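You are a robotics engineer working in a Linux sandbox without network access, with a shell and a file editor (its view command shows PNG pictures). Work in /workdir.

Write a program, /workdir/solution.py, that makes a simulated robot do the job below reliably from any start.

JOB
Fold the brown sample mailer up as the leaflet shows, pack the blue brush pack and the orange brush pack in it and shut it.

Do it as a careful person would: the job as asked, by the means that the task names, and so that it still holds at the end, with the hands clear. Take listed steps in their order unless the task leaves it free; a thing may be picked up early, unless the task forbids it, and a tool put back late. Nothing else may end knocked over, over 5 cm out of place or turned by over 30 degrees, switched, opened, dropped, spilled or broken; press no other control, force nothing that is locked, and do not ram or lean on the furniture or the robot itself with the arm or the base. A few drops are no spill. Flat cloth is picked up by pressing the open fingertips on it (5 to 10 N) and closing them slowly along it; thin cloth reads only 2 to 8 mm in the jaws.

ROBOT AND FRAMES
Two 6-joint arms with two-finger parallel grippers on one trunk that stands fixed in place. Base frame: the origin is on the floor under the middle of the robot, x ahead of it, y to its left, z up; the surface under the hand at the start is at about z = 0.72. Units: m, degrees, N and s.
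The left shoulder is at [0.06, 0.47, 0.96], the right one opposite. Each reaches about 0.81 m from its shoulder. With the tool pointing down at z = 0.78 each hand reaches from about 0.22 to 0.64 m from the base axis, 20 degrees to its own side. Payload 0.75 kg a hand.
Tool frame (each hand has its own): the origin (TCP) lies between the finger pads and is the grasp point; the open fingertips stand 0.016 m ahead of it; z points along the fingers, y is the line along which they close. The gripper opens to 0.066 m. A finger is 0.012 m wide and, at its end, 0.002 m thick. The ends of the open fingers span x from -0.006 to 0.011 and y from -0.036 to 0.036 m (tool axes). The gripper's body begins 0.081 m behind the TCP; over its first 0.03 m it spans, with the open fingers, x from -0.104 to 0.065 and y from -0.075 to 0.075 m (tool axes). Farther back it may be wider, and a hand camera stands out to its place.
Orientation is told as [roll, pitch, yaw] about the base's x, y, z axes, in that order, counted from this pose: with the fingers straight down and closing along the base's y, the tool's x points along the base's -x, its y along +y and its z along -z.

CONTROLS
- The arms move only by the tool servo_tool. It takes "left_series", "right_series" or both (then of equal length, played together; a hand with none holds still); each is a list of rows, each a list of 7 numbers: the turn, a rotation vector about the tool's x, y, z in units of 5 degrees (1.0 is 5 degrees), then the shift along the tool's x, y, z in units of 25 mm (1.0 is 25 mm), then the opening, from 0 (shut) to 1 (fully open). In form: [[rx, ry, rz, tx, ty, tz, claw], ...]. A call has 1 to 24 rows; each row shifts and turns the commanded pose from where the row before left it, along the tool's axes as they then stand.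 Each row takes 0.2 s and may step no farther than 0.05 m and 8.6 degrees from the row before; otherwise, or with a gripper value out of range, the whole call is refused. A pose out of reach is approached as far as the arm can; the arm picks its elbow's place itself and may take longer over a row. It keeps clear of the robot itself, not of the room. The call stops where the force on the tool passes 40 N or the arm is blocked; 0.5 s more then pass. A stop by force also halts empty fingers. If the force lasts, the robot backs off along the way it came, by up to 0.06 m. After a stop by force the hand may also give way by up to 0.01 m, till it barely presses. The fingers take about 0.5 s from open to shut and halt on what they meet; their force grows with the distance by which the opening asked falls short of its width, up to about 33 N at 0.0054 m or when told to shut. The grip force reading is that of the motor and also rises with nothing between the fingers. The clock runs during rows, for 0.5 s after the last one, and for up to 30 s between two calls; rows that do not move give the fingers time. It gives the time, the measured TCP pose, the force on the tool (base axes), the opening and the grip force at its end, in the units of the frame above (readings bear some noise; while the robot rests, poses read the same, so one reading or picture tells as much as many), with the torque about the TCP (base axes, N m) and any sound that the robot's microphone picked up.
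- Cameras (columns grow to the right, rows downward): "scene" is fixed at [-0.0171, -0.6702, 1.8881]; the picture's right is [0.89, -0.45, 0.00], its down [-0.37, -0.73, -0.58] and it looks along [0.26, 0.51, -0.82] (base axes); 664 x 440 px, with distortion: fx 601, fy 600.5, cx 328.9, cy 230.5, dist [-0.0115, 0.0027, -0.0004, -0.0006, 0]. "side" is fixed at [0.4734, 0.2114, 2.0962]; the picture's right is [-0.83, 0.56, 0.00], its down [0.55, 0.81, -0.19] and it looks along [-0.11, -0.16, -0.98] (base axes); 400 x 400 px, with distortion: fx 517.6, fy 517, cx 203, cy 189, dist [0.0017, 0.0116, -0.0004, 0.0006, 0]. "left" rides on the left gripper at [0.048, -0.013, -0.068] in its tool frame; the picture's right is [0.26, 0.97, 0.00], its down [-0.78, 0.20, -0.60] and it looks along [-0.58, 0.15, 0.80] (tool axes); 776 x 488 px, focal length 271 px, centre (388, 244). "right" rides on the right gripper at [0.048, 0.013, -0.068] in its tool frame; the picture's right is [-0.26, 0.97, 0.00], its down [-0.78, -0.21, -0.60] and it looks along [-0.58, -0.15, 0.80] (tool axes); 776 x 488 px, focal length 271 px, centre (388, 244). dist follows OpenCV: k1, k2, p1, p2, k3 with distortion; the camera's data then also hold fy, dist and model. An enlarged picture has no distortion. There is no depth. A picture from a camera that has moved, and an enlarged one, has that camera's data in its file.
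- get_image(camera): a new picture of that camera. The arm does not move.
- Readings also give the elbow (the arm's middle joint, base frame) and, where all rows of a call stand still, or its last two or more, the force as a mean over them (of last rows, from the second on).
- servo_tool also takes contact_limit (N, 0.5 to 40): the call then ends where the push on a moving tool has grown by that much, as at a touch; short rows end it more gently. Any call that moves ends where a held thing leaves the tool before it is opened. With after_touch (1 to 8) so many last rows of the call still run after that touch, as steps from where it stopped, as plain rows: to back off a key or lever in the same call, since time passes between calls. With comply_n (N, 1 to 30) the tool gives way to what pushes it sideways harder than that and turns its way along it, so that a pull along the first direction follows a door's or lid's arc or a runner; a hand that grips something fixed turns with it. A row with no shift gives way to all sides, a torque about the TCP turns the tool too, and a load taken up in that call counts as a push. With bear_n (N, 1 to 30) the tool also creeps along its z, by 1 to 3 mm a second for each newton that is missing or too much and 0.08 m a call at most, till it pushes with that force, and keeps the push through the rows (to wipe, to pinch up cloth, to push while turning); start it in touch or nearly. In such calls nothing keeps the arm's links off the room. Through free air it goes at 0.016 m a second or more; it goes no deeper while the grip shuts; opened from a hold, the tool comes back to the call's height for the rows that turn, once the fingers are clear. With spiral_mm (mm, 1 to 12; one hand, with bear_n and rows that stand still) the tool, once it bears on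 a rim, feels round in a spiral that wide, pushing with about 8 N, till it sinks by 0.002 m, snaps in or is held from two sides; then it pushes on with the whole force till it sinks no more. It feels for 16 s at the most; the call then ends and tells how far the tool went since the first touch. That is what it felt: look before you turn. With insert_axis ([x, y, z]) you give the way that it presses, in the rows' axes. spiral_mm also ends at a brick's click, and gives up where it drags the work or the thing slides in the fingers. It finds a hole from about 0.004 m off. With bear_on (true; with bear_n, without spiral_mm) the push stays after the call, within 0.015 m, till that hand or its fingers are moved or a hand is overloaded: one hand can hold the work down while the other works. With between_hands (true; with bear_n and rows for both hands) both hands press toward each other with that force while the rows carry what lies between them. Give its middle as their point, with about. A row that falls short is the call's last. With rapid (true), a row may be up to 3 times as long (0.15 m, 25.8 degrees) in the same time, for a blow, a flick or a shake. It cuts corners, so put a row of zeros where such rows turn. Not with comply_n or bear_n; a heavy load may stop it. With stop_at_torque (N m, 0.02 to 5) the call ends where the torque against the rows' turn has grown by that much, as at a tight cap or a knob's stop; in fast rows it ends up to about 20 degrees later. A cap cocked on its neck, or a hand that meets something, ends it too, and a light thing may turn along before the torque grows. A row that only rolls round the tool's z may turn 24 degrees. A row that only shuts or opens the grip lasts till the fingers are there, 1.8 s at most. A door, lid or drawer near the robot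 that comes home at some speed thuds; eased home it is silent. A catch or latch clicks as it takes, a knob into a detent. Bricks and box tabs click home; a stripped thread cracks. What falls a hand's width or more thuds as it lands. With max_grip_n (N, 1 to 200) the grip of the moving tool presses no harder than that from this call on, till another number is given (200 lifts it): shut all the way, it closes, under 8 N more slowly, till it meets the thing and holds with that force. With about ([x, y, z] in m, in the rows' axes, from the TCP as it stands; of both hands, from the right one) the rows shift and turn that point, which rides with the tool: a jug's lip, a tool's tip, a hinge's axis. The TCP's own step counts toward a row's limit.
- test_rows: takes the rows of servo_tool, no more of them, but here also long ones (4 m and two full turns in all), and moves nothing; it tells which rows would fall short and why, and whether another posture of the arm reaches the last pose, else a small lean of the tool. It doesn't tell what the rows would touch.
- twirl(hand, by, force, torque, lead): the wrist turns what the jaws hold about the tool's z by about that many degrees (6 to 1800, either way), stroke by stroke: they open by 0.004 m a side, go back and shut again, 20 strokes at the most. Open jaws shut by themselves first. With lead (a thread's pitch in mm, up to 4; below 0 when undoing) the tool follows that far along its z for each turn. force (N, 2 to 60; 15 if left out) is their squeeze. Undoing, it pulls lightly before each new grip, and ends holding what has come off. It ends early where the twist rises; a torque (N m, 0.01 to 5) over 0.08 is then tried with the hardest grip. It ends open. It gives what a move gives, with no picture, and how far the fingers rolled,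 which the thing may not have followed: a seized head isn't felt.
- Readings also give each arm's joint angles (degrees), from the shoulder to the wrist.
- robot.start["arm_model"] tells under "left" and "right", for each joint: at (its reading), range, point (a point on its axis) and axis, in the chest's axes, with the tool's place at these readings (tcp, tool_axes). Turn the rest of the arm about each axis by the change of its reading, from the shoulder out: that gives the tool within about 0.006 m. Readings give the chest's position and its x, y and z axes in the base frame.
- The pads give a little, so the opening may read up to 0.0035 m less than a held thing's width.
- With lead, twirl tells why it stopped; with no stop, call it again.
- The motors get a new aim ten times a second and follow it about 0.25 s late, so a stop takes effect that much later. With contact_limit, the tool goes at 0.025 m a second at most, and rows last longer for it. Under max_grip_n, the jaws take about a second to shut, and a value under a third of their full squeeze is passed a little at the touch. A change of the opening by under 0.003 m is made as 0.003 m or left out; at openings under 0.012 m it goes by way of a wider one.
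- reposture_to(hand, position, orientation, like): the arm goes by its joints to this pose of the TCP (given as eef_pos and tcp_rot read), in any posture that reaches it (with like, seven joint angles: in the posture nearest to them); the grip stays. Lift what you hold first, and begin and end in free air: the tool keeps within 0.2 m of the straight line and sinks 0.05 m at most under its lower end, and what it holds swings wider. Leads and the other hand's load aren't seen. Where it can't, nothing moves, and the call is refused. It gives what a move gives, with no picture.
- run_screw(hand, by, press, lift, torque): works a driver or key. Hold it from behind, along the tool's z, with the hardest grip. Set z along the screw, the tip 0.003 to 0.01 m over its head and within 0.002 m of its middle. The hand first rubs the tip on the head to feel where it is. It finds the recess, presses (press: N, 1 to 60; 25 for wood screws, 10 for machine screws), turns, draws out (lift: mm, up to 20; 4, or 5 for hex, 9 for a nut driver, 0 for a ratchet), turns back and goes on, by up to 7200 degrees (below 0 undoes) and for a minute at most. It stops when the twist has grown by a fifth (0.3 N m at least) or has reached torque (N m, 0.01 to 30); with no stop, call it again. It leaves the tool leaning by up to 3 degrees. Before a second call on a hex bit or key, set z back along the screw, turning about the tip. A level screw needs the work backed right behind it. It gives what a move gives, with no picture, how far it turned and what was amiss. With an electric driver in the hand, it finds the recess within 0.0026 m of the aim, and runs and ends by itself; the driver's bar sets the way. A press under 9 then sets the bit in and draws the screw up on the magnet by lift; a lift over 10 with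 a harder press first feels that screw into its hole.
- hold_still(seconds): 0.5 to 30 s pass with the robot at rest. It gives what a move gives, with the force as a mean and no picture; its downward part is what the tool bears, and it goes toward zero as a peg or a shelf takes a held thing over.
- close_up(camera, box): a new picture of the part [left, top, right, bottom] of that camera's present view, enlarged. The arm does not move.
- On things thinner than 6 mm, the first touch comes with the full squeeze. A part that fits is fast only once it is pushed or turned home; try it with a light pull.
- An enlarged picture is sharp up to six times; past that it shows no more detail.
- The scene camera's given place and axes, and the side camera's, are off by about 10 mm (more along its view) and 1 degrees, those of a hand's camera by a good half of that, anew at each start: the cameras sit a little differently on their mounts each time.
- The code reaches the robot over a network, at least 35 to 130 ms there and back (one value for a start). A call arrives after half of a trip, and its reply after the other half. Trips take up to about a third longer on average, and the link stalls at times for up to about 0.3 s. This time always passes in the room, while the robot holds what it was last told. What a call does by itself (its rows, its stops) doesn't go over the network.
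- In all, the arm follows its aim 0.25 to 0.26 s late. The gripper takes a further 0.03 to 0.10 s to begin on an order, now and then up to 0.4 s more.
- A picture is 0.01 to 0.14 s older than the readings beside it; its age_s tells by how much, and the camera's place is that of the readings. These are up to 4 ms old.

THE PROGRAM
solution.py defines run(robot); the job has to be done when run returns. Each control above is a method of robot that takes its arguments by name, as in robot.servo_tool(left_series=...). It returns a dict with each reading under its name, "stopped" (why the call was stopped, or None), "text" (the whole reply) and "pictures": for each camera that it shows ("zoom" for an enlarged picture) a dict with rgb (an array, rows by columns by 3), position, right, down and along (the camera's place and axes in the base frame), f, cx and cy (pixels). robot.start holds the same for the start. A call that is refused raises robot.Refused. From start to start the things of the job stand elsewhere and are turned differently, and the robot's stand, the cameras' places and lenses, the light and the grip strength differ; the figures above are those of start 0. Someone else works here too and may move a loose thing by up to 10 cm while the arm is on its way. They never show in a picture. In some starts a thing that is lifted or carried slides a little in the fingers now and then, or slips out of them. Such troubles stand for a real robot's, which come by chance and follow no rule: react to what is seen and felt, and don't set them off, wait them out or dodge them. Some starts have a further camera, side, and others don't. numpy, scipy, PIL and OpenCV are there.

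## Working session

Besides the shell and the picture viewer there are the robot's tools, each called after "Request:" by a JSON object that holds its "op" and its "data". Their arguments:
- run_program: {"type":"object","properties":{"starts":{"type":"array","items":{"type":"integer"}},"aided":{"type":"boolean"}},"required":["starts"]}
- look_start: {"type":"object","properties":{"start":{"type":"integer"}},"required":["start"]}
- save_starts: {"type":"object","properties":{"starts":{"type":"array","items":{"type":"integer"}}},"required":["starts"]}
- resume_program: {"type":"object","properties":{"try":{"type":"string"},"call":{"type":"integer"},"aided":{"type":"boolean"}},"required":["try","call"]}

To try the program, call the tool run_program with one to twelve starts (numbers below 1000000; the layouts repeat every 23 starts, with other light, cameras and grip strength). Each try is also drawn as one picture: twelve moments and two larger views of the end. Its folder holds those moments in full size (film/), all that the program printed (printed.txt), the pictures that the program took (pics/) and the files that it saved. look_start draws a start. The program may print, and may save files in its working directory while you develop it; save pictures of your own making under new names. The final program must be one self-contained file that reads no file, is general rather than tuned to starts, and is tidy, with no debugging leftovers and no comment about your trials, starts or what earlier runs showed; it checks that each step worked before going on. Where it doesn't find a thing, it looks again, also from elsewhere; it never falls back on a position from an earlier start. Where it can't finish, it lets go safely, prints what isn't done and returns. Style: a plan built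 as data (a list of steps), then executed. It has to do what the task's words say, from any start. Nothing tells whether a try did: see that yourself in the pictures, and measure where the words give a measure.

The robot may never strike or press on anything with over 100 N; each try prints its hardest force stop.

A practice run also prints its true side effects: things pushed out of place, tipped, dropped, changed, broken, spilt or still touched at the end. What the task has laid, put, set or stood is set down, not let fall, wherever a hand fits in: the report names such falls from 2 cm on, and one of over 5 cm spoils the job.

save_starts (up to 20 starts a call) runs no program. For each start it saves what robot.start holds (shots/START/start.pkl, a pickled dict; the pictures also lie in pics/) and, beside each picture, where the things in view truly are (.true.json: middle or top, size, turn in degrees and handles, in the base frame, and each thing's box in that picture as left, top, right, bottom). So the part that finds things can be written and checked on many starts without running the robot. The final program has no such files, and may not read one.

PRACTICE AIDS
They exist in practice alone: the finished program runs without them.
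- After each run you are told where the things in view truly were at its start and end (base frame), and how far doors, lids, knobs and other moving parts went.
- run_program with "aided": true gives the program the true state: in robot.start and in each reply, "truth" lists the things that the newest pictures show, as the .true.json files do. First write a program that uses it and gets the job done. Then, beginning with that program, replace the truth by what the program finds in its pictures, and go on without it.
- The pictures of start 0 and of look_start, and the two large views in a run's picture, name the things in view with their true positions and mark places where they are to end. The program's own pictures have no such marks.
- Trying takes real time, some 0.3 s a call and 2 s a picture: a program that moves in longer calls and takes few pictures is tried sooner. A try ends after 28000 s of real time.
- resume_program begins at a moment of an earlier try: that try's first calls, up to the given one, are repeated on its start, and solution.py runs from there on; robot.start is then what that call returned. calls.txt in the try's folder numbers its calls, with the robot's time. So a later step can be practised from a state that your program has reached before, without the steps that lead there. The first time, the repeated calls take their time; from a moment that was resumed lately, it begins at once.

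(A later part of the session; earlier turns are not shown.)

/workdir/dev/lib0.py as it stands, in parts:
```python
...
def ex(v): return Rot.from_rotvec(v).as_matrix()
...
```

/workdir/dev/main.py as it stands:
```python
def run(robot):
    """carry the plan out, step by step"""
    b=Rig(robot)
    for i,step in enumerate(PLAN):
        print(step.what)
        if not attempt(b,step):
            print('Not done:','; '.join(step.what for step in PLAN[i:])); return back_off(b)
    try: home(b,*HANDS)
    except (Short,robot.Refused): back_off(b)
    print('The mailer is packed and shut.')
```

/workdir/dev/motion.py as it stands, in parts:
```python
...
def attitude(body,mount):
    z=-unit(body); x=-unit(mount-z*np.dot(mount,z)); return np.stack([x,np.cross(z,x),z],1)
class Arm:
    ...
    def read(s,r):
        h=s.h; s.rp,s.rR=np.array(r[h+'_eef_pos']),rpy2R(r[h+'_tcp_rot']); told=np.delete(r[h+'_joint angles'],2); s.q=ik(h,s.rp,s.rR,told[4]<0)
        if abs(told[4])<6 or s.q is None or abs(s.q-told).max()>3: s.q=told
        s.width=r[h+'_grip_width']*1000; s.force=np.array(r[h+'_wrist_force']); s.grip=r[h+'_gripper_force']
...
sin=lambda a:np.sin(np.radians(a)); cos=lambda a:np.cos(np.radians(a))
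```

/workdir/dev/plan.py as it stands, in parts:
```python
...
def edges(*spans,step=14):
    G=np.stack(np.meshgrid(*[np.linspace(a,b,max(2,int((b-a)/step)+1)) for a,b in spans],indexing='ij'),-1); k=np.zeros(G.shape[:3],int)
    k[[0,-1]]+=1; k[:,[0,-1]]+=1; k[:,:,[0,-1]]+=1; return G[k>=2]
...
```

```bash
cd /workdir/dev && cat > t26.py <<'EOF'
exec(open('data.py').read())
def dense(h,w):
    P=[edges((-30,30),(-76,76),(-100,-70),step=6),edges((-104,-30),(-24,24),(-135,-81),step=6),edges((30,66),(-1,27),(-95,-72),step=6)]
    for t in np.arange(78,-1,-2):
        x0,x1,y=[np.interp(t,[0,20,56,66],v) for v in ((-1,-9,-24,-28),(9,16,30,34),(2,10.6,26,26))]; P.append([(x,s*(y+w/2),16-t) for x in (x0,4,x1) for s in (1,-1)])
    return np.vstack(P)
def sd(P,lo,hi):
    d=np.maximum(lo-P,P-hi); return (np.linalg.norm(np.maximum(d,0),axis=1)+np.minimum(d.max(1),0)).min()
H=dense('right',45)
for tilt in (6,9,12,16):
  for X in (-14,-10,-7,0,6,12,18,24):
    best=None
    for lean in range(4,40,2):
      for t in (tilt+14,tilt+22,tilt+30):
       for m in (1,-1):
        T=ex([-tilt*RAD,0,0])@ex([0,-lean*RAD,0]); R=attitude(np.array([0,-sin(t),cos(t)]),np.array([0,m,0.])); low=abs(T[2])@FLAT
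        P=T@(np.array([0,-42,-2])-R@[4,0,16])+[X,0,4+low]+H@(T@R).T
        g=sd(P,[-150,-95,0],[-50,95,65]),sd(P,[50,-140,0],[150,140,225]),sd(P,[-52,-95,0],[52,-85,66])
        if best is None or min(g)>best[0]: best=min(g),lean,t-tilt,m,np.round(g,1),round(low+1.3-9)
    print(tilt,X,'gap %.1f'%best[0],*best[1:])
EOF
python3 t26.py; cat /tmp/e12.txt | grep -v "steer\|travel" | cut -c1-170 | head -70
```

```text
6 -14 gap -8.5 4 14 -1 [-8.5 -7.1  7.2] 10
6 -10 gap -7.4 8 14 1 [-7.4 -5.5 11.3] 11
6 -7 gap -6.7 10 14 1 [-6.7 -5.7  9.7] 11
6 0 gap -6.0 16 14 1 [-6.  -3.8  6.3] 13
6 6 gap -4.4 20 14 1 [-4.4 -3.5  2.6] 14
6 12 gap -3.5 24 14 1 [-3.5 -3.  -0.8] 15
6 18 gap -3.8 28 14 1 [-3.1 -2.3 -3.8] 16
6 24 gap -4.9 30 14 1 [-3.1 -4.9 -4.7] 17
9 -14 gap -7.1 6 14 1 [-7.1 -4.6 13.4] 14
9 -10 gap -5.8 10 14 1 [-5.8 -3.2 11.5] 15
9 -7 gap -5.3 12 14 1 [-5.3 -3.4  9.7] 15
9 0 gap -4.2 18 14 -1 [-4.2 -2.5  4.3] 17
9 6 gap -3.3 22 14 1 [-3.3 -1.4  2.1] 18
9 12 gap -1.8 26 14 1 [-1.7 -0.9 -1.8] 19
9 18 gap -3.7 28 14 1 [ 0.3 -3.6 -3.7] 20
9 24 gap -4.4 32 14 1 [ 0.1 -2.9 -4.4] 20
12 -14 gap -4.9 6 14 1 [-4.8 -4.9 14. ] 17
12 -10 gap -3.7 10 14 1 [-3.3 -3.7 11.6] 18
12 -7 gap -3.4 14 14 -1 [-3.4 -2.1  8.2] 19
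12 0 gap -1.7 20 14 1 [-1.7  0.4  5. ] 21
12 6 gap -0.6 24 14 1 [-0.6  0.6  1.3] 22
12 12 gap -1.6 28 14 1 [ 0.2  0.9 -1.6] 23
12 18 gap -2.6 30 14 1 [ 2.1 -1.9 -2.6] 23
12 24 gap -4.2 38 22 -1 [-3.2 -2.9 -4.2] 25
16 -14 gap -2.5 10 14 1 [-2.5 -0.5 15.6] 23
16 -10 gap -1.1 14 14 -1 [-1.1 -0.3 11.3] 24
16 -7 gap -0.2 16 14 1 [-0.2  0.3 10.9] 24
16 0 gap 1.8 22 14 1 [1.8 1.8 6.4] 26
16 6 gap 2.4 28 14 1 [2.4 4.8 2.4] 27
16 12 gap 1.0 30 14 1 [4.5 1.9 1. ] 28
16 18 gap -0.9 32 14 1 [ 6.4 -0.9 -0.3] 28
16 24 gap -2.5 36 14 1 [ 5.9 -0.5 -2.5] 29
== 0 find the mailer and the tray t=0 calls=1 real 0
   blank [ 0.356  0.104 30.002] 0.94 0.83
   tray [ 0.434  -0.24    0.3665] 1.22 1.00
   vs truth [-0.   0.1  0. ]
shots [0.2 0.2 0.4 0.3 0.6 0.4 0.5 0.2 0.9 1.1 0.6 0.3 0.2 0.2 0.2]
== 1 fold the front wall up t=64 calls=46 real 17
   look#0 v1 hit 0.97/96 err [-0.1  0.6  0. ]  glance
pressed l[-79   0   1] F[-1  0 20] w60  |m [0 0] 0 t0 L.tipp>floor:20
bite l[-79   0   1] F[-1  0 33] w58  |m [-1  0] -0 t0 L.tipm>table:12 L.tipp>floor:23
rolled l[-67   1  23] F[ 0  0 19] w49 front=51 |m [2 0] -0 t0 L.tipp>floor:36 L.tipm>front:16 L.tipp>front:23
let go l[-51   1  56] F[0 0 0] w66 front=29 |m [ 4 -2] -0 t0 L.tipp>front:15 L.tipm>front:16
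   look#0 v1 hit 0.98/183 moved [5 1 0] err [ 0.1  0.  -0. ] front 29-1  
   look#0 v1 hit 0.97/87 err [ 0.2 -0.3  0.1]  glance
pressed l[-82 -42   3] F[0 0 8] w65  |m [0 0] 0 t0 L.tipp>floor:8
crimp l[-79 -42   3] F[ 0  1 11] w59  |m [0 0] 0 t0 L.tipp>floor:11
crimp l[-77 -42   3] F[-2  0 18] w54  |m [1 0] 0 t0 L.finm>front:11 L.tipp>front:15
crimp l[-77 -42   3] F[-3  1 23] w54  |m [1 0] 0 t0 L.tipp>front:19 L.finm>front:14
crimp l[-77 -42   9] F[-2  2 11] w51 front=40 |m [1 0] 0 t0 L.tipp>floor:15 L.tipp>front:19 L.finm>front:14
crimp l[-77 -42   9] F[-3  3 14] w51  |m [1 0] 0 t0 L.tipp>front:10 L.finm>front:15
crimp l[-76 -42  14] F[-3  2 12] w51 front=51 |m [1 0] 0 t0 L.tipp>front:8 L.finm>front:15
crimp l[-73 -43  18] F[-2  3 13] w49 front=61 |m [1 0] 0 t0 L.tipp>front:7 L.finm>front:16
crimp l[-69 -43  23] F[-2  4 15] w46 front=73 |m [ 1 -1] 0 t0 L.tipp>front:6 L.finm>front:17
crimp l[-69 -43  24] F[-2  4 16] w46  |m [ 1 -1] 0 t0 L.tipp>front:5 L.finm>front:18
let go l[-55 -44  59] F[0 0 0] w66 front=43 |m [ 4 -2] 1 t0 L.tipp>front:5 L.finm>front:18 L.tipm>front:1
   look#0 v1 hit 1.00/183 moved [4 1 1] err [ 0.2 -0.  -0. ] front 43-1  
   look#0 v1 hit 0.95/84 err [ 0.4 -0.5  0. ]  glance
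pressed l[-78 -42   3] F[0 0 8] w57  |m [0 0] 0 t0 L.tipp>floor:8
crimp l[-75 -42   3] F[ 0  1 10] w50  |m [0 0] 0 t0 L.tipp>floor:10
crimp l[-72 -42   2] F[-1  1 21] w44 front=45 |m [0 0] 0 t0 L.tipp>floor:20 L.finm>front:2
crimp l[-69 -42   2] F[-1  1 19] w37 front=53 |m [0 0] 0 t0 L.tipp>floor:19 L.finm>front:5
crimp l[-65 -42   3] F[-1  0 19] w31 front=59 |m [0 0] 0 t0 L.tipp>floor:18 L.finm>front:3
crimp l[-62 -42   3] F[-1  0 18] w25 front=66 |m [0 0] 0 t0 L.tipp>floor:17 L.finm>front:2
crimp l[-59 -42   3] F[-1  0 15] w18 front=72 |m [0 0] 0 t0 L.tipp>floor:14 L.finm>front:2
crimp l[-56 -42   3] F[-1  0 12] w12 front=77 |m [0 0] 0 t0 L.tipp>floor:11 L.finm>front:3
crimp l[-53 -42   3] F[-1  0 10] w6 front=83 |m [0 0] 0 t0 L.tipp>floor:10 L.finm>front:2
pinched l[-51 -42   3] F[-1  0  9] w3 front=90 |m [0 0] 0 t0 L.tipp>floor:31 L.tipp>front:38 L.tipm>front:20
carried to [ 0.335  0.18  -2.   ] l[-49 -42   3] F[-1  0  1] w3  |m [ 2 -1] -0 t0 L.tipp>floor:26 L.tipp>front:23 L.tipm>front:16
over l[-39 -42   8] F[-2  1 11] w11 front=134 |m [1 0] -0 t0 L.tipp>floor:16 L.tipp>front:15 L.tipm>front:16 L.finm>front:3
off l[-55 -42   3] F[-3  1 12] w40 front=80 |m [ 1 -1] 0 t0 L.tipp>floor:23 L.tipm>front:5 L.finm>front:2
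   look#0 v1 hit 0.97/153 err [-0.  -0.1  0. ] front 80-0  
   look#0 v2 hit 0.97/306 err [-0.1 -0.1  0. ] front 80-0  
== 2 lift a back ear t=169 calls=111 real 53
   look#0 v1 hit 0.81/120 err [ 0.5  0.3 -0.1]  glance
pressed l[ 80 115   1] F[ 1 -1 19] w55  |m [0 0] -0 t0 R.tipm>innerR:8 R.tipp>innerR:4 L.tipm>back:17 L.tipp>table:1
bite l[ 80 113   1] F[-1  0 21] w50  |m [0 0] -0 t0 L.tipm>back:21 L.tipp>bearL:9 R.tipp>innerR:4 R.tipm>innerR:8
rolled l[ 80 107  20] F[ 0  2 18] w46 bearL=48 |m [0 0] 0 t0 L.tipm>back:21 L.tipp>bearL:16 R.tipp>innerR:4 R.tipm>innerR:8 L.tipm>bearL:10
let go l[80 92 54] F[0 0 0] w66 bearL=28 |m [0 0] 0 t0 L.tipm>back:4 L.tipp>bearL:17 L.tipm>bearL:19 R.tipp>innerR:5 R.tipm>innerR:9
   look#0 v1 hit 0.96/189 err [-0.  0. -0.] bearL 28-0  
== 3 raise the back wall t=203 calls=130 real 61
before l[ 97 136  34] F[0 0 0] w66  |m [0 0] 0 t0 R.tipp>innerR:5 R.tipm>innerR:9
ear gripped l[ 98 101  16] F[1 4 0] w3 bearL=46 |m [1 0] -0 t0 R.tipp>innerR:5 R.tipm>innerR:10 L.tipp>bearL:16 L.tipm>bearL:14
roll l[ 41 107  45] F[0 1 3] w3 back=104 bearL=0 |m [0 0] 0 t0 L.tipp>bearL:16 L.tipm>bearL:15 R.tipp>innerR:6 R.tipm>innerR:10 L.cam>innerL:4
rest l[ 69 105  43] F[0 0 0] w40 back=48 lid=-1 bearL=14 topR=-1 innerR=1 |m [0 0] -0 t0 L.tipp>bearL:17 L.tipm>bearL:17 L.cam>innerL:4 R.tipp>innerR:7 R.tipm>innerR:12
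   look#0 v1 hit 1.00/167 err [ 0.1 -0.  -0. ] back 48+0 bearL 14-1  
== 4 crease the back wall t=242 calls=147 real 70
wall gripped l[87 81 41] F[0 0 1] w3 bearL=0 |m [0 0] 0 t0 R.tipp>innerR:6 R.tipm>innerR:11 L.tipp>back:6 L.tipp>wingL:5 L.tipm>wingL:5 L.tipp>bearL:3 L.tipm>back:6 L.tip
roll l[25 81 48] F[0 0 2] w3 back=120 lid=0 |m [0 0] 0 t0 L.tipp>back:12 L.tipm>back:10 L.tipp>wingL:4 L.tipm>wingL:3 L.tipp>bearL:7 L.tipm>bearL:10 R.tipp>innerR:7 R.tip
open l[ 1 85 38] F[2 0 1] w50 back=122 lid=2 bearL=3 |m [-1  0] 0 t0 L.tipp>back:10 L.tipm>back:7 L.tipm>wingL:0 L.tipp>bearL:4 L.tipm>bearL:6 R.tipp>innerR:7 R.tipm>inne
push l[-8 85 25] F[1 0 4] w50 front=75 back=140 lid=3 bearL=-0 |m [-1  0] 0 t0 L.tipp>back:5 R.tipp>innerR:7 R.tipm>innerR:12 L.finm>fearL:0
pressed l[-10  86  23] F[ 4  0 16] w51 front=72 back=143 fearL=-1 bearR=-2 |m [-1  0] 0 t0 L.tipp>back:15 R.tipp>innerR:8 R.tipm>innerR:12 L.finm>fearL:0
off l[41 84 52] F[0 0 0] w55 front=70 back=83 lid=0 bearL=8 |m [-1  0] 0 t0 L.finm>fearL:0 L.tipp>back:16 R.tipp>innerR:7 R.tipm>innerR:12 L.tipp>wingL:0
   look#0 v1 hit 0.96/139 err [-0.4 -0.3 -0.1] front 70+0 back 83+0 lid 0-1  
   look#0 v2 hit 0.96/268 err [-0.3 -0.3 -0.1] front 70+0 back 83-0 lid 0-0  
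== 5 bring the mailer near t=286 calls=169 real 85
   look#0 v1 hit 0.98/54 err [0.7 0.1 0.2]  glance
front gripped l[-60  55  44] F[-2  4  8] w3 front=83 back=81 |m [-3 -1] 0 t0 R.tipp>innerR:7 R.tipm>innerR:11 L.tipp>front:25 L.tipm>front:28
carried to [0.345 0.12  0.   ] l[-53  57  44] F[-2  2  2] w3 front=88 back=77 lid=-1 topR=-0 |m [0 1] -0 t0 L.tipp>front:32 L.tipm>front:24
   look#0 v1 hit 0.98/90 err [ 0.4  0.1 -0.1] back 77+0 bearR -1-0  
== 6 turn the right back ear in t=307 calls=184 real 92
start r[  80 -158   48] F[0 0 0] w0  |m [-1  0] 0 t0 L.tipp>front:25 L.tipm>front:24
```

```bash
cd /workdir/dev; ls; wc -l lib0.py kin.py model.py motion.py plan.py see.py look.py fit.py track.py packs.py steps.py main.py aids.py; cat go.py
```

```text
CAL.pkl
aids.py
all.sh
bak1
bak2
cal.pkl
cals.py
clr.py
data.py
drv.py
e1.py
e10.py
e11.py
e12.py
e13.py
e2.py
e20.py
e3.py
e4.py
e5.py
e6.py
e7.py
e8.py
e9.py
e_a.py
e_b.py
e_c.py
e_d.py
e_e.py
ed.py
f.sh
fit.py
flatfit.py
flt.py
g.py
geo.py
go.py
kin.py
last.sh
lay.json
lay.py
lay2.py
lay3.py
lg.sh
lib0.py
lib1.py
look.py
main.py
mk.sh
model.py
mont.py
motion.py
off.py
packs.py
plan.py
rect.py
rect2.py
region.py
rem.py
see.py
sim.py
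steps.py
steps_old1.py
steps_old2.py
steps_old3.py
t.py
t10.py
t11.py
t12.py
t13.py
t14.py
t2.py
t20.py
t21.py
t22.py
t23.py
t24.py
t25.py
t26.py
t3.py
t4.py
t5.py
t6.py
t7.py
t8.py
t9.py
top.py
track.py
true_poses.npy
x1.py
x2.py
x3.py
x4.py
x5.py
x6.py
x7.py
x8.py
   53 lib0.py
   25 kin.py
   66 model.py
  126 motion.py
   81 plan.py
  109 see.py
   82 look.py
   87 fit.py
   66 track.py
   68 packs.py
  416 steps.py
   10 main.py
   59 aids.py
 1248 total
"""go.py start|rundir from to [shot-from] [extra files]: build solution.py for a remote test"""
import sys,base64,pickle,glob
w,a,z=sys.argv[1],int(sys.argv[2]),int(sys.argv[3]); shot=int(sys.argv[4]) if len(sys.argv)>4 else a; st=''; start=w
if a:
    d=glob.glob(f'/workdir/runs/{w}*')[0]; f=glob.glob(f'{d}/**/st{a}.pkl',recursive=True)[0]; raw=open(f,'rb').read(); st=base64.b64encode(raw).decode(); start=d.split('start')[-1]; print('resume',d,'call',pickle.loads(raw)[0])
src=''.join(open(f'/workdir/dev/{f}.py').read()+'\n' for f in ['lib0','kin','model','motion','plan','see','look','fit','track','packs','steps','aids']+sys.argv[5:]+['rem'])
open('/workdir/solution.py','w').write(src+f'STATE={st!r}; FROM={a}; TO={z}; SHOT={shot}; START={int("".join(c for c in start if c.isdigit()))}\n')
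```

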